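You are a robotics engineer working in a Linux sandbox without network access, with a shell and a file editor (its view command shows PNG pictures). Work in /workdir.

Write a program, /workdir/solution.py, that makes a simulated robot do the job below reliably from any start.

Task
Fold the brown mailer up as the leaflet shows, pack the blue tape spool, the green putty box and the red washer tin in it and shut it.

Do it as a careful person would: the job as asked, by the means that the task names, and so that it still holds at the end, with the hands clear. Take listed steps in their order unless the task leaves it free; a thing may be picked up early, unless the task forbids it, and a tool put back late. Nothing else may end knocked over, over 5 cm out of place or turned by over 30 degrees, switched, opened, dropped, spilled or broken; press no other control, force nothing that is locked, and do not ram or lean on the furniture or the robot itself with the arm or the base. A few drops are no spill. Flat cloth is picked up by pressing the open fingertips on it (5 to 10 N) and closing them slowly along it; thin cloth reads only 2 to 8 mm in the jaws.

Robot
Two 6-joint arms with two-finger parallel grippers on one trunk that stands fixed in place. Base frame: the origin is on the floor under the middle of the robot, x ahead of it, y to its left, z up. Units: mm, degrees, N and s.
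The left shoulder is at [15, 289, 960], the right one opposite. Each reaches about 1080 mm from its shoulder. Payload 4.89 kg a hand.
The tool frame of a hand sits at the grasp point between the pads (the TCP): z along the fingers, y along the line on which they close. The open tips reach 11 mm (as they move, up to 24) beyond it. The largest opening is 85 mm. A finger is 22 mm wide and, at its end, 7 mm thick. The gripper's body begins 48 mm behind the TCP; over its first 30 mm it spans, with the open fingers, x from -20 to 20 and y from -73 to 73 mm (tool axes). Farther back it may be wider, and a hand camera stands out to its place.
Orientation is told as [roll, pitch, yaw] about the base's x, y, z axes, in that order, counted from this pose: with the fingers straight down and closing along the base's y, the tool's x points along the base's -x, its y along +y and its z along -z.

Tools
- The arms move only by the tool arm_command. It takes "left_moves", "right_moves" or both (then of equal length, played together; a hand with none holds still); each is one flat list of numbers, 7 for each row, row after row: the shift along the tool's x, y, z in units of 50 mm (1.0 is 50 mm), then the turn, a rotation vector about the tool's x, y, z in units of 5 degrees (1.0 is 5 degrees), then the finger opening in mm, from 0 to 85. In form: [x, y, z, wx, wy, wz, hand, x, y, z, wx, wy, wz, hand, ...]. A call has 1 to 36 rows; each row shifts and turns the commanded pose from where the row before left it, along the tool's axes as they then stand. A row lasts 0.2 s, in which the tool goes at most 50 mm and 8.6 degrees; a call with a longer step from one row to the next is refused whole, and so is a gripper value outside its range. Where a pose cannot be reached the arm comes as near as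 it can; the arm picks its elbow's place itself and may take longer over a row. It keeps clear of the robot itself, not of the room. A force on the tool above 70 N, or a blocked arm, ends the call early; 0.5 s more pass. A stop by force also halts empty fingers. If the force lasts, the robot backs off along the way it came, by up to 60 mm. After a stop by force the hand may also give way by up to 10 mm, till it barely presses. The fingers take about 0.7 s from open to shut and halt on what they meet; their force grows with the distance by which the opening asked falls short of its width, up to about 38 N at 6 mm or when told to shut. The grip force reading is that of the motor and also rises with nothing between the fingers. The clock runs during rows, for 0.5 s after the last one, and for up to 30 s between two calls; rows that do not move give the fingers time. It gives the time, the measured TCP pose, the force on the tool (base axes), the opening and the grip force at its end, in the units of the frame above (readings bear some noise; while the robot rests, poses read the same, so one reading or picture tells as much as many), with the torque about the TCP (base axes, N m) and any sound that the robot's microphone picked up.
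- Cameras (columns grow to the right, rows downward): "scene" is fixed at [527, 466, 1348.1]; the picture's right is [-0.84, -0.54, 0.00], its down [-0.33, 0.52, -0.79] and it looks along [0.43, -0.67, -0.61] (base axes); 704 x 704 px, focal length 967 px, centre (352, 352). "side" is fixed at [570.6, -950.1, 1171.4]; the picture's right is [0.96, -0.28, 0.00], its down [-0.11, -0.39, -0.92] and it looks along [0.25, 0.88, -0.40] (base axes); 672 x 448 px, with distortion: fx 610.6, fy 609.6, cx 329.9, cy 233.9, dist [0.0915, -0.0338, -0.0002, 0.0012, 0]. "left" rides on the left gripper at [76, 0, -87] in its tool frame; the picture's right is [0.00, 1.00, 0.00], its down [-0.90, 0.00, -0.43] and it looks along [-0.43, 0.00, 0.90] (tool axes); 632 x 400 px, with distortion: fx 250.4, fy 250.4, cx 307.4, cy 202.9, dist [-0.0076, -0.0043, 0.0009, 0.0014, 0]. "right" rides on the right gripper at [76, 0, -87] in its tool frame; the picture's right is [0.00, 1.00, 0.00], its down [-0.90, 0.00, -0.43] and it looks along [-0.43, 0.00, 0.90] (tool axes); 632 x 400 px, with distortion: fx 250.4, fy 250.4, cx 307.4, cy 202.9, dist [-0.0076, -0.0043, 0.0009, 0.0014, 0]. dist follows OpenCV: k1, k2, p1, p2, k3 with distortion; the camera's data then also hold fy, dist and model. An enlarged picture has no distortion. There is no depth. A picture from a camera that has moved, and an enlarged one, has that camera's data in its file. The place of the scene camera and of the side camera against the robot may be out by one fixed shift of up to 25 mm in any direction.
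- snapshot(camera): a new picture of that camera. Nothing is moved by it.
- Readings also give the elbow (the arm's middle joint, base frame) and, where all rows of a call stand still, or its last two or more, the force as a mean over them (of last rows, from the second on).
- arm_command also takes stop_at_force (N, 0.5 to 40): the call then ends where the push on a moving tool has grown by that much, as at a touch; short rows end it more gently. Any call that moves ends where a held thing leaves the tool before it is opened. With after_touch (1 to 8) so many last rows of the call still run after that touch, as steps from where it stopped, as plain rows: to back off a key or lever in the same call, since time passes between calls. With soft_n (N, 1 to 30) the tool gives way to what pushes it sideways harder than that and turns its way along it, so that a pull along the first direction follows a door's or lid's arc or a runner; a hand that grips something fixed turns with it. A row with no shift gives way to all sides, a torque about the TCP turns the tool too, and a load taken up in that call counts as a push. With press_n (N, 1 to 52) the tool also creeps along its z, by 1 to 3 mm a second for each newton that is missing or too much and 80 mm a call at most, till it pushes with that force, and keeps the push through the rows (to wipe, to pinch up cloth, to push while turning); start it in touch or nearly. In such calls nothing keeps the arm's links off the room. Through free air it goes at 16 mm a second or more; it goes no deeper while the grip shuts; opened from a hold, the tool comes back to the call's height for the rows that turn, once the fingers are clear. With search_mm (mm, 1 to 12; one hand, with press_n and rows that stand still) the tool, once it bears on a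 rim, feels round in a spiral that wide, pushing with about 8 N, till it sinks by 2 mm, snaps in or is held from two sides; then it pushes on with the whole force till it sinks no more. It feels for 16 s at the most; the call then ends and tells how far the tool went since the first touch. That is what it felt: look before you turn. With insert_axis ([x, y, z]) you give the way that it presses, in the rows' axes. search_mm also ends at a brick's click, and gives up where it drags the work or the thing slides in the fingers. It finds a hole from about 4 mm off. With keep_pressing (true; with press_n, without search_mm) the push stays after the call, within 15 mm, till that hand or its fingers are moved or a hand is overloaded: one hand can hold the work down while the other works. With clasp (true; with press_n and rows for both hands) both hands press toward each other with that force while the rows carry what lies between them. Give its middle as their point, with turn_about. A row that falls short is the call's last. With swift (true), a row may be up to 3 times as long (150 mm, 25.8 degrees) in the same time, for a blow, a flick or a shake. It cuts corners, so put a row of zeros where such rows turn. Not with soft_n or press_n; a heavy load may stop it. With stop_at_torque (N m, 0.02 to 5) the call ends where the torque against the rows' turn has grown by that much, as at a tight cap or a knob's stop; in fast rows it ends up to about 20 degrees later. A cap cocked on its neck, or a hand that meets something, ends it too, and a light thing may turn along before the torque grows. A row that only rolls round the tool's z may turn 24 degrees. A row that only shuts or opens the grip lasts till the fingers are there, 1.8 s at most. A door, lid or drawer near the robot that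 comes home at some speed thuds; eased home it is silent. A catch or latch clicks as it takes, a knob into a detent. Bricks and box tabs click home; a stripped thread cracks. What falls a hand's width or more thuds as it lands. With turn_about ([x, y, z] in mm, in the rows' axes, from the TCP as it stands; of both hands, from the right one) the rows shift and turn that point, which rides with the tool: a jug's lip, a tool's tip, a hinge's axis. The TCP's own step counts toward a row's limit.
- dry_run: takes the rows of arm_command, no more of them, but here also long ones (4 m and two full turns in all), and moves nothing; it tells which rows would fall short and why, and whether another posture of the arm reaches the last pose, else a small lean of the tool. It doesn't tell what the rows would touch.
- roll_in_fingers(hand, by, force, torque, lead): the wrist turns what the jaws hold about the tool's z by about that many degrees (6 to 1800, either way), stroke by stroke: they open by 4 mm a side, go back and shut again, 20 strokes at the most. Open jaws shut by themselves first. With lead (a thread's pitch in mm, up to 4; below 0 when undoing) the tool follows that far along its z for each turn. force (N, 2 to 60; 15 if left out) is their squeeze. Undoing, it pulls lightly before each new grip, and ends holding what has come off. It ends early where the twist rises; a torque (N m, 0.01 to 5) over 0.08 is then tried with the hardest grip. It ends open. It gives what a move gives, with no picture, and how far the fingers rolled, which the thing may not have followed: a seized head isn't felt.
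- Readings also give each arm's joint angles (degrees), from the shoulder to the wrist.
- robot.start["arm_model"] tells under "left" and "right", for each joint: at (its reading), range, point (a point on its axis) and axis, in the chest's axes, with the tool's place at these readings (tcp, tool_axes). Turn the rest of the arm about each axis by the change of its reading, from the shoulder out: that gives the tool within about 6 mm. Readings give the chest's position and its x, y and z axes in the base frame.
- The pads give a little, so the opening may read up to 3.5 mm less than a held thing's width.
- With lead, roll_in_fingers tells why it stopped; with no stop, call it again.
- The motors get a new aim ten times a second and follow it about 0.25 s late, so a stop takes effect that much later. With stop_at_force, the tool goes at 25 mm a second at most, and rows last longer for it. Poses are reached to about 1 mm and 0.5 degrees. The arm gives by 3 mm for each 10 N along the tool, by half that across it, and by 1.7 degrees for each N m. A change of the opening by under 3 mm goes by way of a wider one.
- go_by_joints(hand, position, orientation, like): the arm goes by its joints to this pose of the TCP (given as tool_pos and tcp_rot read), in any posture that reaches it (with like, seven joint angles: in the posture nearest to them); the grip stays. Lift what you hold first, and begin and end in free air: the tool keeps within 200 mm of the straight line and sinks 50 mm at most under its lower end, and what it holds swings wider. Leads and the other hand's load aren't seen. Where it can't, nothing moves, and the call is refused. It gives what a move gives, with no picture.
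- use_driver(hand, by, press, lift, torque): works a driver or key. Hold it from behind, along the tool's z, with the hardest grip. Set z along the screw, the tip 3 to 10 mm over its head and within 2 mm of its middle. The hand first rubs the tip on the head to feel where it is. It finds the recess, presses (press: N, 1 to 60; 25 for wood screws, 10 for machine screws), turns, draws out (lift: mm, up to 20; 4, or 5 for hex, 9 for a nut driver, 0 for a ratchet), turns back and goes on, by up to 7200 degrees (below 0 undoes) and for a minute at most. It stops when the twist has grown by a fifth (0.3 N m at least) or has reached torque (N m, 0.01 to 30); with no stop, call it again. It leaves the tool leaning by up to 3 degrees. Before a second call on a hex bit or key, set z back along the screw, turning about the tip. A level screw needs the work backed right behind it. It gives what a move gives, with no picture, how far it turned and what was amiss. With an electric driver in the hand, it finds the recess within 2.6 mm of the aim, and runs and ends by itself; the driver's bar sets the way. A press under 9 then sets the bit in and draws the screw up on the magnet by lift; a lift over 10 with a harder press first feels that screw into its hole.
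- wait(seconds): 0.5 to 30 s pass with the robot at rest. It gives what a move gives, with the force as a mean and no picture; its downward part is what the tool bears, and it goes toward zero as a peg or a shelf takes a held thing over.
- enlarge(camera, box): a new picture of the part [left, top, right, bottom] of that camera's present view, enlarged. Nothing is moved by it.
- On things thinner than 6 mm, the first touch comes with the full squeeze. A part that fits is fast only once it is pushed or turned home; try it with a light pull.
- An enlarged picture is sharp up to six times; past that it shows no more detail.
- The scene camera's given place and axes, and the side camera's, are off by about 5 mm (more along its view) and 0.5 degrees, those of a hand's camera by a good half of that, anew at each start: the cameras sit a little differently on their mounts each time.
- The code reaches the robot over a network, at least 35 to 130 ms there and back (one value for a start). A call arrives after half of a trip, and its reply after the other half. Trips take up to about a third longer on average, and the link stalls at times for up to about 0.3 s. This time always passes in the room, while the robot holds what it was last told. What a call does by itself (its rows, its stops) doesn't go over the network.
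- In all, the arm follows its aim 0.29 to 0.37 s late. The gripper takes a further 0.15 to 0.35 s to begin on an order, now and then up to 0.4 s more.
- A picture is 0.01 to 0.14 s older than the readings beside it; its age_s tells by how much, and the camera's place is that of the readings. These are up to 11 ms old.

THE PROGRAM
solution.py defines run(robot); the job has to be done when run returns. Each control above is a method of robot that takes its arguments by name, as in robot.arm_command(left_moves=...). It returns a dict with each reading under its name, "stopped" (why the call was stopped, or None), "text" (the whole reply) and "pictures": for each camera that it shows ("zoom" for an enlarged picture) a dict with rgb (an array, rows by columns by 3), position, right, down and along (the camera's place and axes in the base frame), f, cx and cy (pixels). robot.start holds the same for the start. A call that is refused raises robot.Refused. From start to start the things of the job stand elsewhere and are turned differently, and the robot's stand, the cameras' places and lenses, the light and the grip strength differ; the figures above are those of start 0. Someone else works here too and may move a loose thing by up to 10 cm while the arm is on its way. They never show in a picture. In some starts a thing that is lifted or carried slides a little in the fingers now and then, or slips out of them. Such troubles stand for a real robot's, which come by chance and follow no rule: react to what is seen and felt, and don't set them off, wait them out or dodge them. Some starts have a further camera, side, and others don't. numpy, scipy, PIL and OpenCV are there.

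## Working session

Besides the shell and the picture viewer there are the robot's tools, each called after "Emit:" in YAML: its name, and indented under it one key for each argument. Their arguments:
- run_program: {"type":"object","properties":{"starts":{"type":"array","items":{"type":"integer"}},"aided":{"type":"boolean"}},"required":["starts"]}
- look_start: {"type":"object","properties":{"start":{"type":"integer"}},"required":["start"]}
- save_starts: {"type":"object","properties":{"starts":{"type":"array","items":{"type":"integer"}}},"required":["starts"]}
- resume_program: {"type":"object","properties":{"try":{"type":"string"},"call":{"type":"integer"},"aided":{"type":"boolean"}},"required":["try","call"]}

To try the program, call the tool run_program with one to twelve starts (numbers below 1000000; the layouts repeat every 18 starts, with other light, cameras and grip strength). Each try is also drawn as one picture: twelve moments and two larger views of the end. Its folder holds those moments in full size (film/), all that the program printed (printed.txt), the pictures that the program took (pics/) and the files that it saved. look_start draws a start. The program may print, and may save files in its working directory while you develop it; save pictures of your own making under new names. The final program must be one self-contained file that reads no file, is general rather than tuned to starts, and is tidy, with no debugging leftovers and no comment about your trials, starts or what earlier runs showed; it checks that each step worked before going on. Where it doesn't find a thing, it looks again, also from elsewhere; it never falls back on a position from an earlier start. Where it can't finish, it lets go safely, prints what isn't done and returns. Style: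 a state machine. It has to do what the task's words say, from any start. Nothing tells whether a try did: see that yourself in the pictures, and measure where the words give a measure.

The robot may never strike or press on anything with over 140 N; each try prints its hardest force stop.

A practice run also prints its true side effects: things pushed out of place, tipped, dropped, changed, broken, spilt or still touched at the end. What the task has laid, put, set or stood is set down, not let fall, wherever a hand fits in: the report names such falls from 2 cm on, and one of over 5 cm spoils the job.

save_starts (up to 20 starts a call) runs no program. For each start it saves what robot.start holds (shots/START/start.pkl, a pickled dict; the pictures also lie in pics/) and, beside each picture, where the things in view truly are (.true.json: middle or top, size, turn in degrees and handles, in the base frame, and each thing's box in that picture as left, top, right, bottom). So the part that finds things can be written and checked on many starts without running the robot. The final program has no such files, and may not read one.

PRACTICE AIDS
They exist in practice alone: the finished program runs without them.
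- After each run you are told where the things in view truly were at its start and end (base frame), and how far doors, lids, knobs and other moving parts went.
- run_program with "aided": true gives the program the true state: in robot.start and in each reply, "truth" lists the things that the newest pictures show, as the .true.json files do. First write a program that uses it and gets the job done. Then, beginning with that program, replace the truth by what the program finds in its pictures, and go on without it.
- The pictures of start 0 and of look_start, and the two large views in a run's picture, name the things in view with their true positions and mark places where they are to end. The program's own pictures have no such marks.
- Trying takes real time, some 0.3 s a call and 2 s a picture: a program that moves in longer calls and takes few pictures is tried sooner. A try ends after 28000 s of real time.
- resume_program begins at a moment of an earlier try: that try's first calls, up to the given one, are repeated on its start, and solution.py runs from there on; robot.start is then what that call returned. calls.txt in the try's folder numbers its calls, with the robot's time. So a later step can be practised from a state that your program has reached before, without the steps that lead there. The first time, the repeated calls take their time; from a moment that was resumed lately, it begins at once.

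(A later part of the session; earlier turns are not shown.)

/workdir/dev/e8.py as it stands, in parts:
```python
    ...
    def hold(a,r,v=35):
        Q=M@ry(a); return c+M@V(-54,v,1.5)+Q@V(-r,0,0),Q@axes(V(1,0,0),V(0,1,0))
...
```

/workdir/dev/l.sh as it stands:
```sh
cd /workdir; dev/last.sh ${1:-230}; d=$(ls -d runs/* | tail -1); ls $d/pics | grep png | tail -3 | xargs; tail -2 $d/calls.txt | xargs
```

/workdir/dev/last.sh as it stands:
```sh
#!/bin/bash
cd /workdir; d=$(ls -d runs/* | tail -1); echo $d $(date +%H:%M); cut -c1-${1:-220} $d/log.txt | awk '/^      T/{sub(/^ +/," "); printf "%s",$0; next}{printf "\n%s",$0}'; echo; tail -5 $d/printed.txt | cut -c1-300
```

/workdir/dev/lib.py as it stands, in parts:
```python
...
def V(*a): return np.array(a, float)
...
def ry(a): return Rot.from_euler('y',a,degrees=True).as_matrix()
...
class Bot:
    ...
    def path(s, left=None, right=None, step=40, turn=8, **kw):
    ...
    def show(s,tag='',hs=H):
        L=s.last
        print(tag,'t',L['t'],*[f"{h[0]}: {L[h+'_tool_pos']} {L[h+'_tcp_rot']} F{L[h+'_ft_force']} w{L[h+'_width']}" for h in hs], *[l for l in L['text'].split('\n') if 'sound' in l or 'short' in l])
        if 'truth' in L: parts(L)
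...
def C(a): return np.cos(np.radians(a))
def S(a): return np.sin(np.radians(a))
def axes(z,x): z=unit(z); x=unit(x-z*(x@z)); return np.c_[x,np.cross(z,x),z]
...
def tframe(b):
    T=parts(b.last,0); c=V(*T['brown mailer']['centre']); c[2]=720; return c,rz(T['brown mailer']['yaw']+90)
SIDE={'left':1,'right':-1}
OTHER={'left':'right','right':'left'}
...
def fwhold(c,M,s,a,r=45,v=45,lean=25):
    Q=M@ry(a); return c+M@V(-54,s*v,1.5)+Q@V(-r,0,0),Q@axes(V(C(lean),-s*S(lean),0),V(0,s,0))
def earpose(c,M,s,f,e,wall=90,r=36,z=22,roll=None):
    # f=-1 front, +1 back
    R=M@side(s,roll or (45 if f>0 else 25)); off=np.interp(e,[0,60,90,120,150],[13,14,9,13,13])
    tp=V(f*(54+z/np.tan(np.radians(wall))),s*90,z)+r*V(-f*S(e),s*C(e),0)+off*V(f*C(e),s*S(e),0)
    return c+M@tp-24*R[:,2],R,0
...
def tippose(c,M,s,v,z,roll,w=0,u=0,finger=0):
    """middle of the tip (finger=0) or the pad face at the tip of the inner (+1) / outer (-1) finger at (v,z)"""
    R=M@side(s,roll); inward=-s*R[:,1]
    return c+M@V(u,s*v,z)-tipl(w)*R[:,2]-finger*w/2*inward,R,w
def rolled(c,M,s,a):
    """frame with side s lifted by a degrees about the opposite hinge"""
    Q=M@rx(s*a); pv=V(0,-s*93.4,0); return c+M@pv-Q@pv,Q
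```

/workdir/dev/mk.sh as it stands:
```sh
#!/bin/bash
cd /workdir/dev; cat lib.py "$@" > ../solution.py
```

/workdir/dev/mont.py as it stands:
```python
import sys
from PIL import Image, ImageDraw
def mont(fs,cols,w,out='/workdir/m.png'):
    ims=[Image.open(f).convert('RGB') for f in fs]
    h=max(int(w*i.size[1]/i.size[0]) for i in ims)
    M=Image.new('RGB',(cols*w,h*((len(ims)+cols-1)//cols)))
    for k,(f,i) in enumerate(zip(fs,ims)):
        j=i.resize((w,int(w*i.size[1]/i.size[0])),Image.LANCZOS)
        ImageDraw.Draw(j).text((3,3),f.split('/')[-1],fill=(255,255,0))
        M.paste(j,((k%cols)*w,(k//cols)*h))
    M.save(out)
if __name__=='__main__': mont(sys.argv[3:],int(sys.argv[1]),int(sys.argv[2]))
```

Emit:
resume_program:
  try: "runs/019_start0"
  call: 66
  aided: true

```text
start 0: the program ran to its end; ended at 147 s after 30 calls; force stops 0; side effects: kit box front is still touched; kit box right inner is still touched; picture: runs/020_start0/film.png
truly, at the start (base frame, mm): brown mailer middle [720.0, -198.0, 721.0], turned -85.0 degrees; blue tape spool middle [920.0, 23.0, 728.0], turned -78.0 degrees; brown mailer inside top [724.0, -198.0, 723.0], turned -85.0 degrees; green putty box middle [873.0, -464.0, 729.0], turned 18.0 degrees; red washer tin middle [1035.0, 33.0, 728.0], turned 89.0 degrees; brown mailer right front ear middle [648.0, -319.0, 721.0], turned to -0.0 degrees (shut 90.0, open 0.0); brown mailer right inner wall middle [736.0, -384.0, 721.0], turned to 0.0 degrees (shut 90.0, open 0.0); brown mailer right wall top middle [733.0, -353.0, 721.0], turned to 0.0 degrees (shut 90.0, open 0.0); brown mailer right outer wall middle [731.0, -320.0, 721.0], turned to -0.0 degrees (shut 90.0, open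 0.0); brown mailer left inner wall middle [704.0, -13.0, 721.0], turned to 0.0 degrees (shut 90.0, open 0.0); brown mailer front wall middle [638.0, -206.0, 721.0], turned to -0.0 degrees (shut 90.0, open 0.0); brown mailer left front ear middle [629.0, -92.0, 721.0], turned to -0.0 degrees (shut 90.0, open 0.0); brown mailer left wall top middle [707.0, -44.0, 721.0], turned to 0.0 degrees (shut 90.0, open 0.0); brown mailer left outer wall middle [709.0, -76.0, 721.0], turned to -0.0 degrees (shut 90.0, open 0.0); brown mailer right back ear middle [811.0, -305.0, 721.0], turned to 0.0 degrees (shut 90.0, open 0.0); yellow screen middle [787.0, 305.0, 741.0], turned -90.0 degrees
truly, at the end (base frame, mm): brown mailer middle [689.0, -165.0, 723.0], turned -90.0 degrees; blue tape spool middle [920.0, 23.0, 728.0], turned -78.0 degrees; brown mailer inside top [693.0, -165.0, 724.0], turned -90.0 degrees; green putty box middle [873.0, -464.0, 729.0], turned 18.0 degrees; red washer tin middle [1035.0, 33.0, 728.0], turned 89.0 degrees; brown mailer right inner wall middle [689.0, -233.0, 766.0], turned to 83.0 degrees (shut 90.0, open 0.0); brown mailer right wall top middle [689.0, -257.0, 782.0], turned to 47.4 degrees (shut 90.0, open 0.0); brown mailer front wall middle [635.0, -165.0, 751.0], turned to 89.9 degrees (shut 90.0, open 0.0); brown mailer right outer wall middle [689.0, -259.0, 751.0], turned to 89.1 degrees (shut 90.0, open 0.0); brown mailer right front ear middle [659.0, -256.0, 749.0], turned to 89.4 degrees (shut 90.0, open 0.0); brown mailer right back ear middle [731.0, -255.0, 756.0], turned to 91.6 degrees (shut 90.0, open 0.0); brown mailer left front ear middle [634.0, -52.0, 752.0], turned to 0.3 degrees (shut 90.0, open 0.0); brown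 mailer back wall middle [753.0, -165.0, 750.0], turned to 69.3 degrees (shut 90.0, open 0.0); brown mailer left outer wall middle [688.0, -42.0, 725.0], turned to 0.8 degrees (shut 90.0, open 0.0); brown mailer right lid wing middle [782.0, -269.0, 825.0], turned to 1.3 degrees (shut 90.0, open 0.0); brown mailer lid middle [782.0, -166.0, 826.0], turned to 0.2 degrees (shut 90.0, open 0.0)
truly, parts that move: brown mailer right front ear turns from 90 (shut) to 0 (open) degrees: -0 at the start, -0 to 90.2 on the way, 89.4 at the end; brown mailer right inner wall turns from 90 (shut) to 0 (open) degrees: 0 at the start, 0 to 83 on the way, 83 at the end; brown mailer right wall top turns from 90 (shut) to 0 (open) degrees: 0 at the start, 0 to 64.2 on the way, 47.4 at the end; brown mailer right outer wall turns from 90 (shut) to 0 (open) degrees: -0 at the start, -0 to 90.5 on the way, 89.1 at the end; brown mailer left inner wall turns from 90 (shut) to 0 (open) degrees: 0 at the start, 0 to 0.4 on the way, 0.4 at the end; brown mailer front wall turns from 90 (shut) to 0 (open) degrees: -0 at the start, -0 to 89.9 on the way, 89.9 at the end; brown mailer left front ear turns from 90 (shut) to 0 (open) degrees: -0 at the start, -0 to 0.3 on the way, 0.3 at the end; brown mailer left wall top turns from 90 (shut) to 0 (open) degrees: 0 at the start, 0 to 5.6 on the way, 1.2 at the end
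```

```bash
cd /workdir; dev/l.sh 260; d=$(ls -d runs/* | tail -1); python3 dev/mont.py 2 500 $(ls $d/pics/*right.png | tail -4)
```

```text
runs/020_start0 19:35

rolled t 116.2 l: [634.1, -112.4, 778.0] [0.2, -36.4, -90.3] F[0.4, -3.0, 6.3] w3.3 r: [689.5, -435.4, 752.3] [50.0, -0.1, 0.1] F[-0.6, 0.2, 0.8] w0.2 T [688.0, -162.0, 742.0] -90.0 9 bw=70 fw=90 lbe=-3 low=3 lwt=6 rfe=78
under t 117.3 r: [688.7, -377.8, 751.7] [50.0, 0.0, 0.2] F[-0.2, -0.6, 0.4] w0.2 T [688.0, -162.0, 741.0] -90.0 9 bw=70 fw=90 lbe=-3 low=3 lwt=6 rbe=78 rfe=78
level t 118.9 r: [688.9, -381.3, 755.6] [50.0, -0.1, 0.1] F[-0.3, -0.2, -1.0] w0.2 T [689.0, -165.0, 723.0] -90.0 1 bw=70 fw=90 lbe=-3 lwt=1 rbe=78 rfe=78 riw=7 row=15 rwt=8
45 t 122.2 r: [688.9, -356.9, 806.9] [42.3, 0.0, -0.1] F[0.5, -1.4, 0.7] w0.2 T [689.0, -165.0, 723.0] -90.0 1 bw=70 fw=90 lwt=1 rbe=78 rfe=85 riw=8 rlw=1 row=39 rwt=9
70 t 125.3 r: [687.9, -316.1, 831.9] [35.7, -0.1, 0.2] F[0.8, -1.4, 0.5] w0.2 T [689.0, -165.0, 723.0] -90.0 1 bw=70 fw=90 lwt=1 rbe=79 rfe=88 riw=6 rlw=1 row=65 rwt=7
90 t 128.2 r: [688.2, -281.0, 837.5] [30.2, 0.0, 0.2] F[-0.2, 0.2, 1.0] w0.2 T [689.0, -165.0, 723.0] -90.0 1 bw=70 fw=90 lwt=1 rbe=87 rfe=89 riw=5 rlw=1 row=85 rwt=6
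15 t 130.6 r: [688.5, -268.5, 838.6] [30.2, 0.0, 0.2] F[0.4, -0.8, 0.2] w0.2 T [689.0, -165.0, 723.0] -90.0 1 bw=70 fw=90 lwt=1 rbe=90 rfe=90 riw=6 rlw=1 row=90 rwt=7
30 t 132.8 r: [689.4, -259.4, 836.6] [30.2, 0.0, 0.2] F[-0.5, -3.4, -0.4] w0.2 T [689.0, -165.0, 723.0] -90.0 1 bw=70 fw=90 lwt=1 rbe=91 rfe=90 riw=11 rlw=1 row=90 rwt=14
45 t 135.1 r: [688.5, -249.8, 831.0] [30.2, 0.0, 0.1] F[0.9, -0.9, 2.3] w0.2 T [689.0, -165.0, 723.0] -90.0 1 bw=69 fw=90 rbe=92 rfe=90 riw=13 rlw=1 row=90 rwt=27
60 t 137.3 r: [688.4, -241.4, 824.3] [30.2, 0.0, 0.2] F[-0.9, -2.2, 0.3] w0.2 T [689.0, -165.0, 723.0] -90.0 1 bw=69 fw=90 rbe=95 rfe=90 riw=13 rlw=1 row=90 rwt=42
75 t 139.6 r: [688.6, -235.9, 815.7] [30.2, 0.0, 0.2] F[0.5, -2.3, 3.2] w0.2 T [689.0, -165.0, 723.0] -90.0 1 bw=70 fw=90 rbe=99 rfe=90 riw=13 rlw=1 row=90 rwt=58
90 t 141.9 r: [688.5, -232.9, 806.0] [30.2, -0.1, 0.1] F[0.8, -2.1, 2.9] w0.2 T [689.0, -165.0, 723.0] -90.0 1 bw=70 fw=90 rbe=101 rfe=90 riw=27 rlw=1 row=90 rwt=64
105 t 144.2 r: [689.0, -232.0, 798.2] [30.2, -0.1, 0.1] F[-0.2, -1.1, 5.8] w0.2 T [689.0, -165.0, 723.0] -90.0 1 bw=69 fw=90 rbe=98 rfe=90 riw=54 rlw=1 row=90 rwt=56
120 t 146.5 r: [689.0, -232.4, 788.8] [30.3, -0.2, 0.2] F[2.0, 0.5, 5.1] w0.2 T [689.0, -165.0, 723.0] -90.0 1 bw=69 fw=90 rbe=92 rfe=89 riw=83 rlw=1 row=89 rwt=47
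102_right.png 112_right.png 120_right.png
95 145.3 s arm_command 96 146.5 s wait
```

View /workdir/m.png

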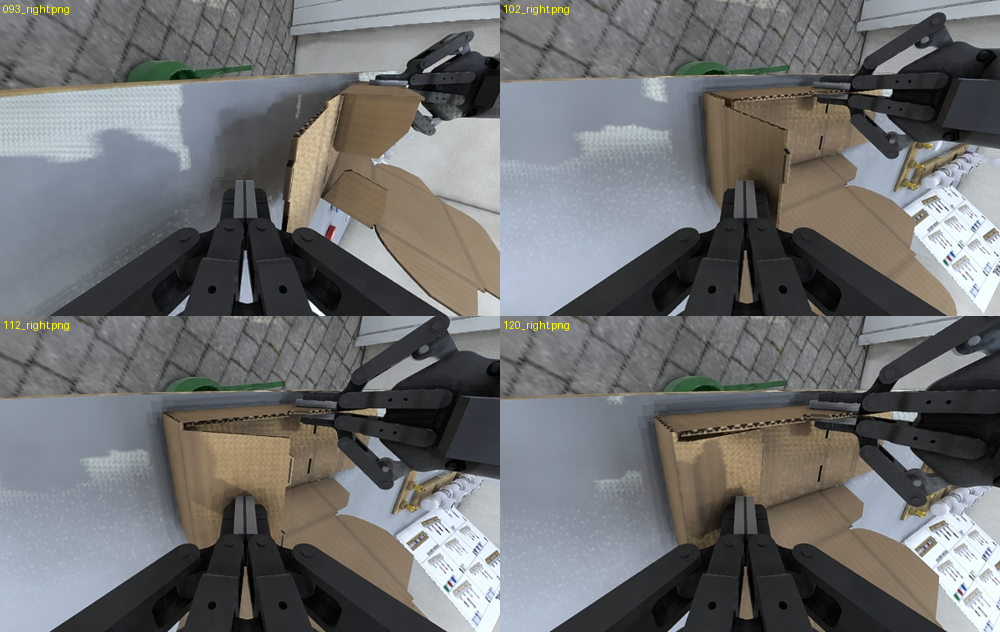

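```bash
cd /workdir; cat > dev/e12.py <<'E'
def main(robot):
    b=Bot(robot); c,M=tframe(b); s=-1; h='right'
    T=lambda v,z,roll,w=0,f=0:tippose(c,M,s,v,z,roll,w,0,f)
    W=46
    def two(a): r=38; return T(92-r*S(a)+9*C(a),59.5+r*C(a)+np.interp(a,[0,70],[0,4]),np.interp(a,[0,60,120],[30,30,15]),W,1)
    b.path(right=[two(0),two(0),two(0)]); b.show('open',[h])
    for lo,hi in ((0,60),(60,90),(90,105),(105,120)):
        b.path(right=[two(x) for x in np.arange(lo,hi+1,7.5)]); b.last=robot.wait(seconds=.6); b.show(hi,[h])
    robot.snapshot(camera='right')
    for v,z,roll,w in ((58,32,8,40),(64,24,0,32),(72,22,0,24),(79,22,0,17),(85,22,0,10),(90,22,0,0)):
        b.path(right=[T(v,z,roll,w,1)],step=5); b.last=robot.wait(seconds=.6); b.show(w,[h])
    robot.snapshot(camera='right')
    b.path(right=[T(90,22,0,40),T(90,100,0,40)]); b.last=robot.wait(seconds=.6); b.show('off',[h])
    robot.snapshot(camera='right')
E
dev/mk.sh e12.py; sed -i "s/if 'sound' in l or 'short' in l/if 'sound' in l or 'short' in l or 'click' in l/" dev/lib.py; sed -i 's/            s.last=s.r.arm_command(\*\*args,\*\*kw); why=s.last\[.stopped.\]/&\n            for l in s.last["text"].split("\\n"):\n                if "sound" in l or "click" in l or "heard" in l: print("HEARD",l)/' dev/lib.py; dev/mk.sh e12.py; grep -n HEARD solution.py
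```

```text
50:                if "sound" in l or "click" in l or "heard" in l: print("HEARD",l)
```

Emit:
resume_program:
  try: "runs/020_start0"
  call: 77
  aided: true

```text
start 0: the program ran to its end; ended at 159 s after 26 calls; force stops 0; side effects: kit box front is still touched; picture: runs/021_start0/film.png
truly, at the start (base frame, mm): brown mailer middle [720.0, -198.0, 721.0], turned -85.0 degrees; blue tape spool middle [920.0, 23.0, 728.0], turned -78.0 degrees; brown mailer inside top [724.0, -198.0, 723.0], turned -85.0 degrees; green putty box middle [873.0, -464.0, 729.0], turned 18.0 degrees; red washer tin middle [1035.0, 33.0, 728.0], turned 89.0 degrees; brown mailer right front ear middle [648.0, -319.0, 721.0], turned to -0.0 degrees (shut 90.0, open 0.0); brown mailer right inner wall middle [736.0, -384.0, 721.0], turned to 0.0 degrees (shut 90.0, open 0.0); brown mailer right wall top middle [733.0, -353.0, 721.0], turned to 0.0 degrees (shut 90.0, open 0.0); brown mailer right outer wall middle [731.0, -320.0, 721.0], turned to -0.0 degrees (shut 90.0, open 0.0); brown mailer left inner wall middle [704.0, -13.0, 721.0], turned to 0.0 degrees (shut 90.0, open 0.0); brown mailer front wall middle [638.0, -206.0, 721.0], turned to -0.0 degrees (shut 90.0, open 0.0); brown mailer left front ear middle [629.0, -92.0, 721.0], turned to -0.0 degrees (shut 90.0, open 0.0); brown mailer left wall top middle [707.0, -44.0, 721.0], turned to 0.0 degrees (shut 90.0, open 0.0); brown mailer left outer wall middle [709.0, -76.0, 721.0], turned to -0.0 degrees (shut 90.0, open 0.0); brown mailer right back ear middle [811.0, -305.0, 721.0], turned to 0.0 degrees (shut 90.0, open 0.0); yellow screen middle [787.0, 305.0,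 741.0], turned -90.0 degrees
truly, at the end (base frame, mm): brown mailer middle [688.0, -166.0, 723.0], turned -90.0 degrees; blue tape spool middle [920.0, 23.0, 728.0], turned -78.0 degrees; brown mailer inside top [692.0, -166.0, 724.0], turned -90.0 degrees; green putty box middle [873.0, -464.0, 729.0], turned 18.0 degrees; red washer tin middle [1035.0, 33.0, 728.0], turned 89.0 degrees; brown mailer front wall middle [634.0, -166.0, 751.0], turned to 89.8 degrees (shut 90.0, open 0.0); brown mailer right inner wall middle [687.0, -272.0, 787.0], turned to 68.0 degrees (shut 90.0, open 0.0); brown mailer left front ear middle [635.0, -52.0, 752.0], turned to 0.3 degrees (shut 90.0, open 0.0); brown mailer right wall top middle [687.0, -296.0, 770.0], turned to 32.1 degrees (shut 90.0, open 0.0); brown mailer right lid wing middle [776.0, -271.0, 827.0], turned to 1.3 degrees (shut 90.0, open 0.0); brown mailer right back ear middle [728.0, -261.0, 755.0], turned to 78.0 degrees (shut 90.0, open 0.0); brown mailer right front ear middle [657.0, -257.0, 749.0], turned to 86.3 degrees (shut 90.0, open 0.0); brown mailer right outer wall middle [687.0, -278.0, 744.0], turned to 51.3 degrees (shut 90.0, open 0.0); brown mailer left outer wall middle [689.0, -43.0, 724.0], turned to 0.7 degrees (shut 90.0, open 0.0); brown mailer lid middle [777.0, -168.0, 827.0], turned to 0.2 degrees (shut 90.0, open 0.0); brown mailer back wall middle [751.0, -167.0, 750.0], turned to 71.3 degrees (shut 90.0, open 0.0)
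truly, parts that move: brown mailer right front ear turns from 90 (shut) to 0 (open) degrees: -0 at the start, -0 to 90.1 on the way, 86.3 at the end; brown mailer right inner wall turns from 90 (shut) to 0 (open) degrees: 0 at the start, 0 to 115 on the way, 68 at the end; brown mailer right wall top turns from 90 (shut) to 0 (open) degrees: 0 at the start, 0 to 62.7 on the way, 32.1 at the end; brown mailer right outer wall turns from 90 (shut) to 0 (open) degrees: -0 at the start, -0 to 90.5 on the way, 51.3 at the end; brown mailer left inner wall turns from 90 (shut) to 0 (open) degrees: 0 at the start, 0 to 0.4 on the way, 0.4 at the end; brown mailer front wall turns from 90 (shut) to 0 (open) degrees: -0 at the start, -0 to 89.9 on the way, 89.8 at the end; brown mailer left front ear turns from 90 (shut) to 0 (open) degrees: -0 at the start, -0 to 0.3 on the way, 0.3 at the end; brown mailer left wall top turns from 90 (shut) to 0 (open) degrees: 0 at the start, 0 to 5.6 on the way, 1.2 at the end
```

```bash
cd /workdir; dev/l.sh 260; d=$(ls -d runs/* | tail -1); python3 dev/mont.py 3 450 $(ls $d/pics/*right.png | tail -3)
```

```text
runs/021_start0 19:40

open t 129.4 r: [687.9, -296.0, 824.5] [29.9, 0.2, 0.3] F[1.1, -0.9, -0.2] w46.0 T [688.0, -165.0, 723.0] -90.0 1 bw=70 fw=90 lwt=1 rbe=89 rfe=89 riw=4 rlw=1 row=88 rwt=4
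60 t 133.1 r: [688.6, -259.5, 808.7] [29.9, 0.2, 0.3] F[0.0, -2.8, 1.6] w46.5 T [688.0, -165.0, 723.0] -90.0 1 bw=70 fw=90 lwt=1 rbe=95 rfe=90 riw=13 rlw=1 row=90 rwt=45
90 t 135.9 r: [688.2, -248.6, 794.6] [22.5, 0.2, 0.2] F[-1.0, -1.2, 2.8] w46.5 T [688.0, -165.0, 723.0] -90.0 1 bw=70 fw=90 rbe=101 rfe=90 riw=27 rlw=1 row=90 rwt=63
105 t 138.5 r: [688.9, -245.7, 787.0] [18.9, 0.0, 0.2] F[0.4, 0.3, 1.6] w46.5 T [688.0, -165.0, 723.0] -90.0 1 bw=70 fw=90 rbe=99 rfe=90 riw=46 rlw=1 row=90 rwt=58
120 t 140.9 r: [688.9, -246.8, 780.0] [15.1, 0.0, 0.2] F[-0.9, 0.0, 2.3] w46.5 T [688.0, -165.0, 723.0] -90.0 1 bw=69 fw=90 rbe=96 rfe=90 riw=66 rlw=1 row=90 rwt=52
40 t 143.9 r: [688.6, -245.9, 772.3] [8.1, 0.1, 0.2] F[0.6, 1.4, 2.6] w40.8 T [688.0, -166.0, 723.0] -90.0 1 bw=69 fw=90 lwt=1 rbe=89 rfe=89 riw=92 rlw=1 row=88 rwt=44
32 t 146.6 r: [688.6, -244.5, 769.8] [0.5, 0.1, 0.0] F[0.4, -0.4, 6.3] w34.7 T [688.0, -166.0, 722.0] -90.0 0 bw=70 fw=90 lwt=1 rbe=89 rfe=89 riw=109 rlw=1 row=89 rwt=34
24 t 149.3 r: [688.9, -247.1, 770.1] [0.4, 0.1, 0.2] F[-0.9, 4.5, 10.6] w30.6 T [688.0, -167.0, 722.0] -90.0 1 bw=70 fw=90 lwt=1 rbe=89 rfe=90 riw=114 rlw=1 row=90 rwt=34
17 t 152.0 r: [688.9, -248.7, 770.4] [0.6, 0.1, 0.0] F[-2.8, 7.5, 8.7] w28.8 T [688.0, -168.0, 722.0] -90.0 1 bw=70 fw=90 lwt=1 rbe=89 rfe=90 riw=114 rlw=1 row=90 rwt=35
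10 t 154.0 r: [689.1, -250.4, 770.5] [0.7, 0.2, 0.0] F[-4.4, 10.6, 10.4] w27.6 T [689.0, -168.0, 723.0] -90.0 1 bw=71 fw=89 lwt=1 rbe=89 rfe=90 riw=115 rlw=1 row=90 rwt=36
0 t 156.1 r: [689.1, -250.6, 770.5] [0.6, 0.2, -0.1] F[-3.3, 10.8, 10.2] w26.9 T [689.0, -168.0, 722.0] -90.0 1 bw=71 fw=89 lwt=1 rbe=89 rfe=90 riw=115 rlw=1 row=90 rwt=37
off t 158.6 r: [688.5, -254.7, 844.5] [0.0, 0.2, 0.2] F[0.3, -0.8, -0.6] w40.4 T [688.0, -166.0, 723.0] -90.0 1 bw=71 fw=90 rbe=78 rfe=86 riw=68 rlw=1 row=51 rwt=32
115_right.png 130_right.png 133_right.png
102 158.6 s wait 103 158.7 s snapshot
```

View /workdir/m.png

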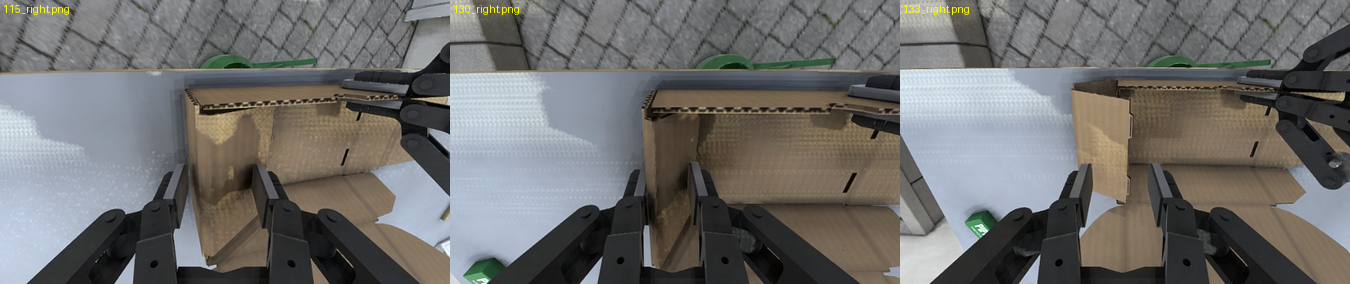

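```bash
cd /workdir; cat >> dev/lib.py <<'E'
def bwpush(c,M,a,dv=0,do=0):
    f=lambda *y:np.interp(a,[0,45,90,130,155,180],y)
    be=f(0,5,35,45,45,45); R=M@ry(-min(a,90))@axes(V(-S(be),C(be),f(.12,.15,.15,.05,0,0)),V(0,0,1)); r=f(100,100,85,50,44,44); off=f(13,13,13,13,9,6.5)+do
    tp=c+M@V(54+r*C(a)+off*S(a),-f(90,90,80,50,30,30)-dv,1.5+r*S(a)-off*C(a))
    return tp-24*R[:,2],R,0
E
cat > dev/e13.py <<'E'
def main(robot):
    b=Bot(robot); h='left'; EDGE=622
    c=V(EDGE+35,-170,720); M=np.eye(3)
    b.path(left=[fwhold(c+V(0,0,40),M,1,0,12.5,35,0)+(0,),fwhold(c,M,1,0,12.5,35,0)+(0,)],step=15); b.show('down',[h])
    b.path(left=[(None,None,20),fwhold(c,M,1,0,50,35,0)+(20,),fwhold(c,M,1,0,50)+(20,),(None,None,0)],step=15); b.last=robot.wait(seconds=.5); b.show('regrip',[h])
    b.path(right=[bwpush(c,M,60,100),bwpush(c,M,60)])
    for top in (155,163,170,178):
        b.path(right=[bwpush(c,M,x) for x in np.linspace(60,top,16)]); b.last=robot.wait(seconds=0.6); b.show(top,['right'])
        b.path(right=[bwpush(c,M,x) for x in np.linspace(top,60,12)]); b.show('  rel',[]); b.last=robot.wait(seconds=10); b.show('  wait',[])
E
dev/mk.sh e13.py
```

```text
(no output)
```

Emit:
resume_program:
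  try: "runs/016_start0"
  call: 26
  aided: true

```text
start 0: the program ran to its end; ended at 142 s after 20 calls; force stops 0; side effects: kit box front is still touched; picture: runs/022_start0/film.png
truly, at the start (base frame, mm): brown mailer middle [720.0, -198.0, 721.0], turned -85.0 degrees; blue tape spool middle [920.0, 23.0, 728.0], turned -78.0 degrees; brown mailer inside top [724.0, -198.0, 723.0], turned -85.0 degrees; green putty box middle [873.0, -464.0, 729.0], turned 18.0 degrees; red washer tin middle [1035.0, 33.0, 728.0], turned 89.0 degrees; brown mailer right front ear middle [648.0, -319.0, 721.0], turned to -0.0 degrees (shut 90.0, open 0.0); brown mailer right inner wall middle [736.0, -384.0, 721.0], turned to 0.0 degrees (shut 90.0, open 0.0); brown mailer right wall top middle [733.0, -353.0, 721.0], turned to 0.0 degrees (shut 90.0, open 0.0); brown mailer right outer wall middle [731.0, -320.0, 721.0], turned to -0.0 degrees (shut 90.0, open 0.0); brown mailer left inner wall middle [704.0, -13.0, 721.0], turned to 0.0 degrees (shut 90.0, open 0.0); brown mailer front wall middle [638.0, -206.0, 721.0], turned to -0.0 degrees (shut 90.0, open 0.0); brown mailer left front ear middle [629.0, -92.0, 721.0], turned to -0.0 degrees (shut 90.0, open 0.0); brown mailer left wall top middle [707.0, -44.0, 721.0], turned to 0.0 degrees (shut 90.0, open 0.0); brown mailer left outer wall middle [709.0, -76.0, 721.0], turned to -0.0 degrees (shut 90.0, open 0.0); brown mailer right back ear middle [811.0, -305.0, 721.0], turned to 0.0 degrees (shut 90.0, open 0.0); yellow screen middle [787.0, 305.0, 741.0], turned -90.0 degrees
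truly, at the end (base frame, mm): brown mailer middle [657.0, -169.0, 722.0], turned -90.0 degrees; blue tape spool middle [920.0, 23.0, 728.0], turned -78.0 degrees; brown mailer inside top [661.0, -169.0, 723.0], turned -90.0 degrees; green putty box middle [873.0, -464.0, 729.0], turned 18.0 degrees; red washer tin middle [1035.0, 33.0, 728.0], turned 89.0 degrees; brown mailer front wall middle [574.0, -168.0, 722.0], turned to -0.1 degrees (shut 90.0, open 0.0); brown mailer right lid wing middle [713.0, -272.0, 833.0], turned to 1.3 degrees (shut 90.0, open 0.0); brown mailer left front ear middle [576.0, -55.0, 722.0], turned to 0.2 degrees (shut 90.0, open 0.0); brown mailer right back ear middle [717.0, -282.0, 749.0], turned to -15.2 degrees (shut 90.0, open 0.0); brown mailer lid middle [714.0, -169.0, 832.0], turned to 0.9 degrees (shut 90.0, open 0.0); brown mailer left outer wall middle [658.0, -46.0, 722.0], turned to 0.1 degrees (shut 90.0, open 0.0); brown mailer back wall middle [712.0, -169.0, 751.0], turned to 88.2 degrees (shut 90.0, open 0.0); brown mailer right outer wall middle [656.0, -291.0, 722.0], turned to 0.1 degrees (shut 90.0, open 0.0); brown mailer right wall top middle [656.0, -324.0, 722.0], turned to -0.0 degrees (shut 90.0, open 0.0); brown mailer left wall top middle [658.0, -14.0, 722.0], turned to 0.0 degrees (shut 90.0, open 0.0); brown mailer right front ear middle [574.0, -282.0, 722.0], turned to -0.0 degrees (shut 90.0, open 0.0)
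truly, parts that move: brown mailer right front ear turns from 90 (shut) to 0 (open) degrees: -0 at the start, -0 to -0 on the way, -0 at the end; brown mailer right inner wall turns from 90 (shut) to 0 (open) degrees: 0 at the start, 0 to 0 on the way, -0 at the end; brown mailer right wall top turns from 90 (shut) to 0 (open) degrees: 0 at the start, 0 to 0 on the way, -0 at the end; brown mailer right outer wall turns from 90 (shut) to 0 (open) degrees: -0 at the start, -0 to 0.1 on the way, 0.1 at the end; brown mailer left inner wall turns from 90 (shut) to 0 (open) degrees: 0 at the start, 0 to 0 on the way, -0 at the end; brown mailer front wall turns from 90 (shut) to 0 (open) degrees: -0 at the start, -0.3 to 0.4 on the way, -0.1 at the end; brown mailer left front ear turns from 90 (shut) to 0 (open) degrees: -0 at the start, -0 to 0.3 on the way, 0.2 at the end; brown mailer left wall top turns from 90 (shut) to 0 (open) degrees: 0 at the start, 0 to 0 on the way, 0 at the end
```

```bash
cd /workdir; dev/l.sh 260
```

```text
runs/022_start0 19:46

down t 54.5 l: [590.9, -134.4, 721.8] [90.1, -0.1, -90.1] F[1.1, 0.0, 0.2] w2.5 T [657.0, -169.0, 722.0] -90.0 0 bw=74 lbe=-3 l=1 rlw=1
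regrip t 60.1 l: [553.4, -125.7, 722.3] [89.9, -0.1, -115.0] F[0.4, 0.3, 0.4] w2.5 T [657.0, -169.0, 722.0] -90.0 0 bw=74 lbe=-3 rbe=-3 rlw=1
155 t 67.2 r: [677.5, -220.3, 771.1] [45.3, -0.3, -0.2] F[5.6, -5.4, 11.6] w0.0 T [655.0, -167.0, 721.0] -90.0 0 bw=145 l=1 rbe=-17 rlw=1
  rel t 70.9 T [657.0, -169.0, 722.0] -90.0 0 bw=80 l=1 rbe=-5 rlw=1
  wait t 81.5 T [657.0, -169.0, 722.0] -90.0 0 bw=80 l=1 rbe=-5 rlw=1
163 t 87.4 r: [674.7, -221.2, 769.0] [45.4, -0.4, -0.3] F[7.6, -8.2, 19.9] w0.0 T [655.0, -167.0, 721.0] -90.0 0 bw=148 l=1 rbe=-24 rlw=1
  rel t 91.1 T [657.0, -169.0, 722.0] -90.0 0 bw=84 l=1 rbe=-10 rlw=1
  wait t 101.7 T [657.0, -169.0, 722.0] -90.0 0 bw=84 l=1 rbe=-10 rlw=1
170 t 107.5 r: [673.6, -221.0, 766.5] [45.6, -0.7, -0.5] F[8.7, -7.3, 28.5] w0.0 T [655.0, -167.0, 721.0] -90.0 0 bw=151 l=1 rbe=-32 rlw=1
  rel t 111.2 T [657.0, -169.0, 722.0] -90.0 0 bw=87 rbe=-13 rlw=1
  wait t 121.8 T [657.0, -169.0, 722.0] -90.0 0 bw=87 rbe=-13 rlw=1
178 t 127.5 r: [673.6, -220.3, 766.3] [45.1, -1.0, -0.2] F[7.8, -5.6, 46.7] w0.0 T [656.0, -167.0, 721.0] -90.0 0 bw=151 l=1 rbe=-34 rlw=1
  rel t 131.2 T [657.0, -169.0, 722.0] -90.0 0 bw=88 rbe=-15 rlw=1
  wait t 141.8 T [657.0, -169.0, 722.0] -90.0 0 bw=88 rbe=-15 rlw=1

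45 131.2 s arm_command 46 141.8 s waitls: cannot access 'runs/022_start0/pics': No such file or directory
```

```bash
cd /workdir; cat >> dev/lib.py <<'E'
def do_ear(b,c,M,h,f,top=150):
    s=SIDE[h]; P=lambda e:earpose(c,M,s,f,e,90,z=15 if f>0 else 20)
    p,R,g=P(0); p=p+M@V(f*25,0,0)
    b.path(**{h:[(p-120*R[:,2],R,0),(p,R,0)]+[P(x) for x in np.arange(0,top+1,7.5)]+[P(top)]*2}); b.show('ear%d'%f,[h])
    b.path(**{h:[P(x) for x in np.arange(top,59,-15)]+[(P(60)[0]-70*R[:,2],R,0)]}); b.show('  rel',[])
def do_raise(b,c,M,h,hold):
    s=SIDE[h]; o=OTHER[h]
    T=lambda v,z,roll,w=0,f=0:tippose(c,M,s,v,z,roll,w,0,f)
    b.path(**{h:[T(250,100,50),T(250,16,50)]})
    b.path(**{o:[hold(*rolled(c,M,s,11))]},step=10,turn=3); b.show('rolled',[o])
    b.path(**{h:[T(195,16,50)]})
    b.path(**{o:[hold(c,M)],h:[T(197,20,50)]},step=10,turn=3); b.show('level',[h])
    def one(a): r=np.interp(a,[15,45,90],[105,105,95]); return T(93.4+r*C(a)+9*S(a),1.5+r*S(a)-9*C(a),np.interp(a,[15,90],[50,30]))
    b.path(**{h:[one(x) for x in np.arange(15,91,7.5)]}); b.show('up',[h])
E
cat > dev/e14.py <<'E'
def main(robot):
    b=Bot(robot); h='right'; s=-1; c,M=tframe(b)
    b.path(right=[bwpush(c,M,60,150)])
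    b.path(left=[fwhold(c,M,1,a,50)+(0,) for a in list(range(5,106,5))+[105,105,100,95,90]]); b.show('fw',['left'])
    c=c+V(30,0,0); b.path(left=[fwhold(c,M,1,90,50)+(0,)],step=10); c,M=tframe(b)
    do_ear(b,c,M,h,-1); do_ear(b,c,M,h,1)
    do_raise(b,c,M,h,lambda c,M:fwhold(c,M,1,90,50)+(0,))
    T=lambda v,z,roll,w=0,f=0:tippose(c,M,s,v,z,roll,w,0,f)
    W=46
    def two(a): r=38; return T(92-r*S(a)+9*C(a),59.5+r*C(a)+np.interp(a,[0,70],[0,4]),np.interp(a,[0,60,120],[30,30,15]),W,1)
    b.path(right=[two(0),two(0),two(0)]); b.show('open',[h])
    for lo,hi in ((0,60),(60,90),(90,105),(105,120)):
        b.path(right=[two(x) for x in np.arange(lo,hi+1,7.5)]); b.show(hi,[h])
    robot.snapshot(camera='right')
    for v,z,roll,w in ((58,32,8,40),(64,24,0,32),(72,22,0,24),(79,22,0,17),(85,22,0,10),(90,22,0,0)):
        b.path(right=[T(v,z,roll,w,1)],step=5); b.last=robot.wait(seconds=.6); b.show(w,[h])
    robot.snapshot(camera='right')
    b.path(right=[T(90,22,0,40),T(90,100,0,40)]); b.last=robot.wait(seconds=.6); b.show('off',[h])
    robot.snapshot(camera='right')
E
dev/mk.sh e14.py
```

```text
(no output)
```

Emit:
resume_program:
  try: "runs/022_start0"
  call: 46
  aided: true

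```text
start 0: the program ran to its end; ended at 206 s after 35 calls; force stops 0; side effects: kit box front is still touched; picture: runs/023_start0/film.png
truly, at the start (base frame, mm): brown mailer middle [720.0, -198.0, 721.0], turned -85.0 degrees; blue tape spool middle [920.0, 23.0, 728.0], turned -78.0 degrees; brown mailer inside top [724.0, -198.0, 723.0], turned -85.0 degrees; green putty box middle [873.0, -464.0, 729.0], turned 18.0 degrees; red washer tin middle [1035.0, 33.0, 728.0], turned 89.0 degrees; brown mailer right front ear middle [648.0, -319.0, 721.0], turned to -0.0 degrees (shut 90.0, open 0.0); brown mailer right inner wall middle [736.0, -384.0, 721.0], turned to 0.0 degrees (shut 90.0, open 0.0); brown mailer right wall top middle [733.0, -353.0, 721.0], turned to 0.0 degrees (shut 90.0, open 0.0); brown mailer right outer wall middle [731.0, -320.0, 721.0], turned to -0.0 degrees (shut 90.0, open 0.0); brown mailer left inner wall middle [704.0, -13.0, 721.0], turned to 0.0 degrees (shut 90.0, open 0.0); brown mailer front wall middle [638.0, -206.0, 721.0], turned to -0.0 degrees (shut 90.0, open 0.0); brown mailer left front ear middle [629.0, -92.0, 721.0], turned to -0.0 degrees (shut 90.0, open 0.0); brown mailer left wall top middle [707.0, -44.0, 721.0], turned to 0.0 degrees (shut 90.0, open 0.0); brown mailer left outer wall middle [709.0, -76.0, 721.0], turned to -0.0 degrees (shut 90.0, open 0.0); brown mailer right back ear middle [811.0, -305.0, 721.0], turned to 0.0 degrees (shut 90.0, open 0.0); yellow screen middle [787.0, 305.0, 741.0], turned -90.0 degrees
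truly, at the end (base frame, mm): brown mailer middle [689.0, -164.0, 722.0], turned -90.0 degrees; blue tape spool middle [920.0, 23.0, 728.0], turned -78.0 degrees; brown mailer inside top [693.0, -164.0, 724.0], turned -90.0 degrees; green putty box middle [873.0, -464.0, 729.0], turned 18.0 degrees; red washer tin middle [1035.0, 33.0, 728.0], turned 89.0 degrees; brown mailer front wall middle [635.0, -164.0, 752.0], turned to 88.6 degrees (shut 90.0, open 0.0); brown mailer right inner wall middle [690.0, -269.0, 784.0], turned to 65.1 degrees (shut 90.0, open 0.0); brown mailer right lid wing middle [759.0, -268.0, 831.0], turned to 1.2 degrees (shut 90.0, open 0.0); brown mailer left front ear middle [636.0, -50.0, 751.0], turned to 0.3 degrees (shut 90.0, open 0.0); brown mailer right wall top middle [689.0, -295.0, 770.0], turned to 41.8 degrees (shut 90.0, open 0.0); brown mailer right front ear middle [658.0, -256.0, 751.0], turned to 85.2 degrees (shut 90.0, open 0.0); brown mailer right back ear middle [724.0, -259.0, 752.0], turned to 79.7 degrees (shut 90.0, open 0.0); brown mailer right outer wall middle [689.0, -276.0, 744.0], turned to 49.9 degrees (shut 90.0, open 0.0); brown mailer left outer wall middle [690.0, -42.0, 723.0], turned to 0.7 degrees (shut 90.0, open 0.0); brown mailer lid middle [760.0, -165.0, 831.0], turned to 0.4 degrees (shut 90.0, open 0.0); brown mailer back wall middle [748.0, -164.0, 751.0], turned to 81.9 degrees (shut 90.0, open 0.0)
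truly, parts that move: brown mailer right front ear turns from 90 (shut) to 0 (open) degrees: -0 at the start, -0 to 150.5 on the way, 85.2 at the end; brown mailer right inner wall turns from 90 (shut) to 0 (open) degrees: 0 at the start, 0 to 111.5 on the way, 65.1 at the end; brown mailer right wall top turns from 90 (shut) to 0 (open) degrees: 0 at the start, 0 to 75.3 on the way, 41.8 at the end; brown mailer right outer wall turns from 90 (shut) to 0 (open) degrees: -0 at the start, -0 to 90.5 on the way, 49.9 at the end; brown mailer left inner wall turns from 90 (shut) to 0 (open) degrees: 0 at the start, 0 to 0 on the way, -0 at the end; brown mailer front wall turns from 90 (shut) to 0 (open) degrees: -0 at the start, -0.3 to 89.6 on the way, 88.6 at the end; brown mailer left front ear turns from 90 (shut) to 0 (open) degrees: -0 at the start, -0 to 0.3 on the way, 0.3 at the end; brown mailer left wall top turns from 90 (shut) to 0 (open) degrees: 0 at the start, 0 to 4.3 on the way, 1.3 at the end
```

```bash
cd /workdir; dev/l.sh 260; d=$(ls -d runs/* | tail -1); python3 dev/mont.py 3 450 $(ls $d/pics/*right.png | tail -3)
```

```text
runs/023_start0 19:55

fw t 148.9 l: [603.6, -122.2, 771.6] [0.5, -24.7, -90.0] F[1.1, 0.7, 2.9] w2.5 T [658.0, -164.0, 722.0] -90.0 0 bw=82 fw=89 lbe=-16
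ear-1 t 157.6 r: [662.4, -242.3, 761.5] [25.2, 0.1, 0.2] F[-0.1, -0.3, 0.4] w0.0 T [688.0, -165.0, 722.0] -90.0 0 bw=83 fw=89 rbe=-15 rfe=150 rlw=1
  rel t 160.3 T [688.0, -165.0, 722.0] -90.0 0 bw=83 fw=89 rbe=-15 rfe=79 rlw=1
ear1 t 167.2 r: [712.1, -248.5, 751.7] [45.0, 0.3, 0.1] F[0.4, -0.9, 0.1] w0.0 T [689.0, -165.0, 722.0] -90.0 0 bw=85 fw=89 rbe=143 rfe=79 rlw=1
  rel t 169.7 T [688.0, -165.0, 722.0] -90.0 0 bw=85 fw=89 rbe=74 rfe=79 rlw=1
rolled t 173.1 l: [634.7, -108.1, 781.6] [0.7, -35.2, -90.3] F[-1.1, -0.8, 4.2] w2.5 T [689.0, -157.0, 738.0] -90.0 7 bw=84 fw=89 lbe=-16 low=3 lwt=4 rfe=79
level t 175.6 r: [688.2, -381.1, 755.0] [50.1, 0.1, 0.1] F[0.0, -0.8, 0.2] w0.0 T [689.0, -161.0, 724.0] -90.0 1 bw=84 fw=90 lbe=-16 lwt=1 rbe=74 rfe=79 riw=7 row=14 rwt=8
up t 178.5 r: [688.6, -279.4, 835.8] [30.1, 0.2, 0.1] F[0.4, -1.0, 0.3] w0.0 T [690.0, -161.0, 723.0] -90.0 1 bw=79 fw=89 lwt=1 rbe=88 rfe=89 riw=5 rlw=1 row=83 rwt=6
open t 179.8 r: [688.3, -297.9, 823.2] [30.2, 0.2, 0.1] F[-0.3, -0.7, -0.4] w46.0 T [690.0, -161.0, 723.0] -90.0 1 bw=79 fw=90 lwt=1 rbe=88 rfe=89 riw=4 rlw=1 row=85 rwt=5
60 t 182.3 r: [687.5, -260.6, 808.4] [30.3, 0.2, 0.1] F[0.3, -2.1, 2.0] w46.4 T [689.0, -161.0, 723.0] -90.0 1 bw=79 fw=90 rbe=90 rfe=90 riw=13 rlw=1 row=90 rwt=41
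90 t 183.9 r: [687.4, -250.0, 794.2] [22.7, 0.0, 0.0] F[0.5, -1.6, 3.3] w46.4 T [689.0, -161.0, 723.0] -90.0 1 bw=80 fw=90 rbe=93 rfe=90 riw=26 rlw=1 row=90 rwt=64
105 t 185.2 r: [687.8, -247.8, 786.1] [19.0, 0.4, -0.1] F[1.2, 0.2, 2.2] w46.4 T [689.0, -161.0, 723.0] -90.0 1 bw=80 fw=90 rbe=94 rfe=90 riw=36 rlw=1 row=90 rwt=71
120 t 186.5 r: [687.5, -248.8, 779.3] [15.2, 0.1, 0.1] F[0.5, 0.9, 3.2] w46.4 T [689.0, -161.0, 723.0] -90.0 1 bw=80 fw=90 rbe=94 rfe=90 riw=47 rlw=1 row=90 rwt=75
40 t 188.9 r: [687.3, -246.5, 770.5] [8.0, 0.3, 0.2] F[-0.7, 0.8, 1.1] w40.8 T [690.0, -161.0, 723.0] -90.0 1 bw=81 fw=90 rbe=89 rfe=89 riw=65 rlw=1 row=88 rwt=75
32 t 191.5 r: [687.5, -245.9, 766.7] [0.2, 0.4, 0.1] F[-0.2, 0.0, 0.9] w31.9 T [689.0, -162.0, 723.0] -90.0 1 bw=81 fw=89 rbe=89 rfe=89 riw=80 rlw=1 row=88 rwt=74
24 t 194.2 r: [687.4, -249.9, 764.6] [0.3, 0.4, 0.1] F[-1.0, 2.1, -0.5] w24.1 T [689.0, -162.0, 722.0] -90.0 1 bw=81 fw=89 rbe=89 rfe=89 riw=92 rlw=1 row=89 rwt=74
17 t 197.0 r: [687.1, -253.3, 764.3] [0.2, 0.2, 0.1] F[0.1, 4.7, 0.0] w17.5 T [689.0, -163.0, 722.0] -90.0 1 bw=82 fw=89 rbe=89 rfe=89 riw=101 rlw=1 row=89 rwt=72
(left the tool) stopped in row 1 (right hand): the held thing left the tool; the commanded pose is now the measured one
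10 t 200.6 r: [687.8, -255.3, 766.2] [0.2, 0.0, 0.0] F[-1.0, 1.8, -1.3] w9.7 T [689.0, -165.0, 722.0] -90.0 1 bw=82 fw=89 rbe=90 rfe=90 riw=111 rlw=1 row=90 rwt=69
0 t 203.0 r: [687.7, -254.9, 766.2] [0.0, -0.2, -0.1] F[-0.7, 2.2, -0.3] w9.2 T [689.0, -165.0, 722.0] -90.0 1 bw=82 fw=89 rbe=90 rfe=90 riw=112 rlw=1 row=90 rwt=68
off t 205.6 r: [688.5, -254.3, 841.6] [0.0, -0.2, -0.1] F[-0.4, 0.0, -0.3] w40.1 T [689.0, -164.0, 722.0] -90.0 1 bw=82 fw=89 rbe=80 rfe=85 riw=65 rlw=1 row=50 rwt=42
087_right.png 103_right.png 106_right.png
80 205.6 s wait 81 205.7 s snapshot
```

View /workdir/m.png

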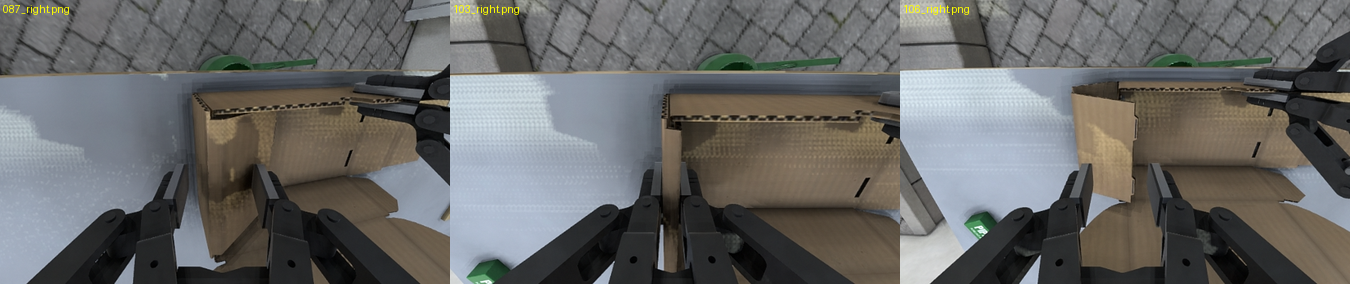

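```bash
cd /workdir; tail -36 runs/023_start0/calls.txt | sed 's/ s arm_command//' | xargs; cat > dev/e15.py <<'E'
def main(robot):
    b=Bot(robot); h='right'; s=-1; c,M=tframe(b)
    T=lambda v,z,roll,w=0,f=0:tippose(c,M,s,v,z,roll,w,0,f)
    def two(a): r=30; return T(92-r*S(a)+9*C(a),59.5+r*C(a)+np.interp(a,[0,70],[0,4]),30)
    b.path(right=[two(x) for x in np.arange(0,83,7.5)]); b.show('82',[h])
    b.path(right=[T(78,66,15),T(85,64,5)],step=5); b.show('top',[h])
    for z in (61,58,55,52,49):
        b.path(right=[T(85,z,5)]); b.last=robot.wait(seconds=1); b.show(z,[h])
    b.last=robot.wait(seconds=5); b.show('wait',[h])
    b.path(right=[T(85,64,5),T(70,63,15)],step=5); b.show('eased',[h])
E
dev/mk.sh e15.py
```

```text
46 141.5 s wait 47 143.0 48 148.9 49 150.1 50 157.6 51 160.3 52 167.2 53 169.7 54 171.6 55 173.1 56 174.1 57 175.6 58 178.5 59 179.8 60 182.3 61 183.9 62 185.2 63 186.5 64 186.6 s snapshot 65 187.7 66 188.9 s wait 67 190.4 68 191.5 s wait 69 193.0 70 194.2 s wait 71 195.7 72 197.0 s wait 73 198.5 74 199.4 75 200.6 s wait 76 201.8 77 203.0 s wait 78 203.1 s snapshot 79 204.4 80 205.6 s wait 81 205.7 s snapshot
```

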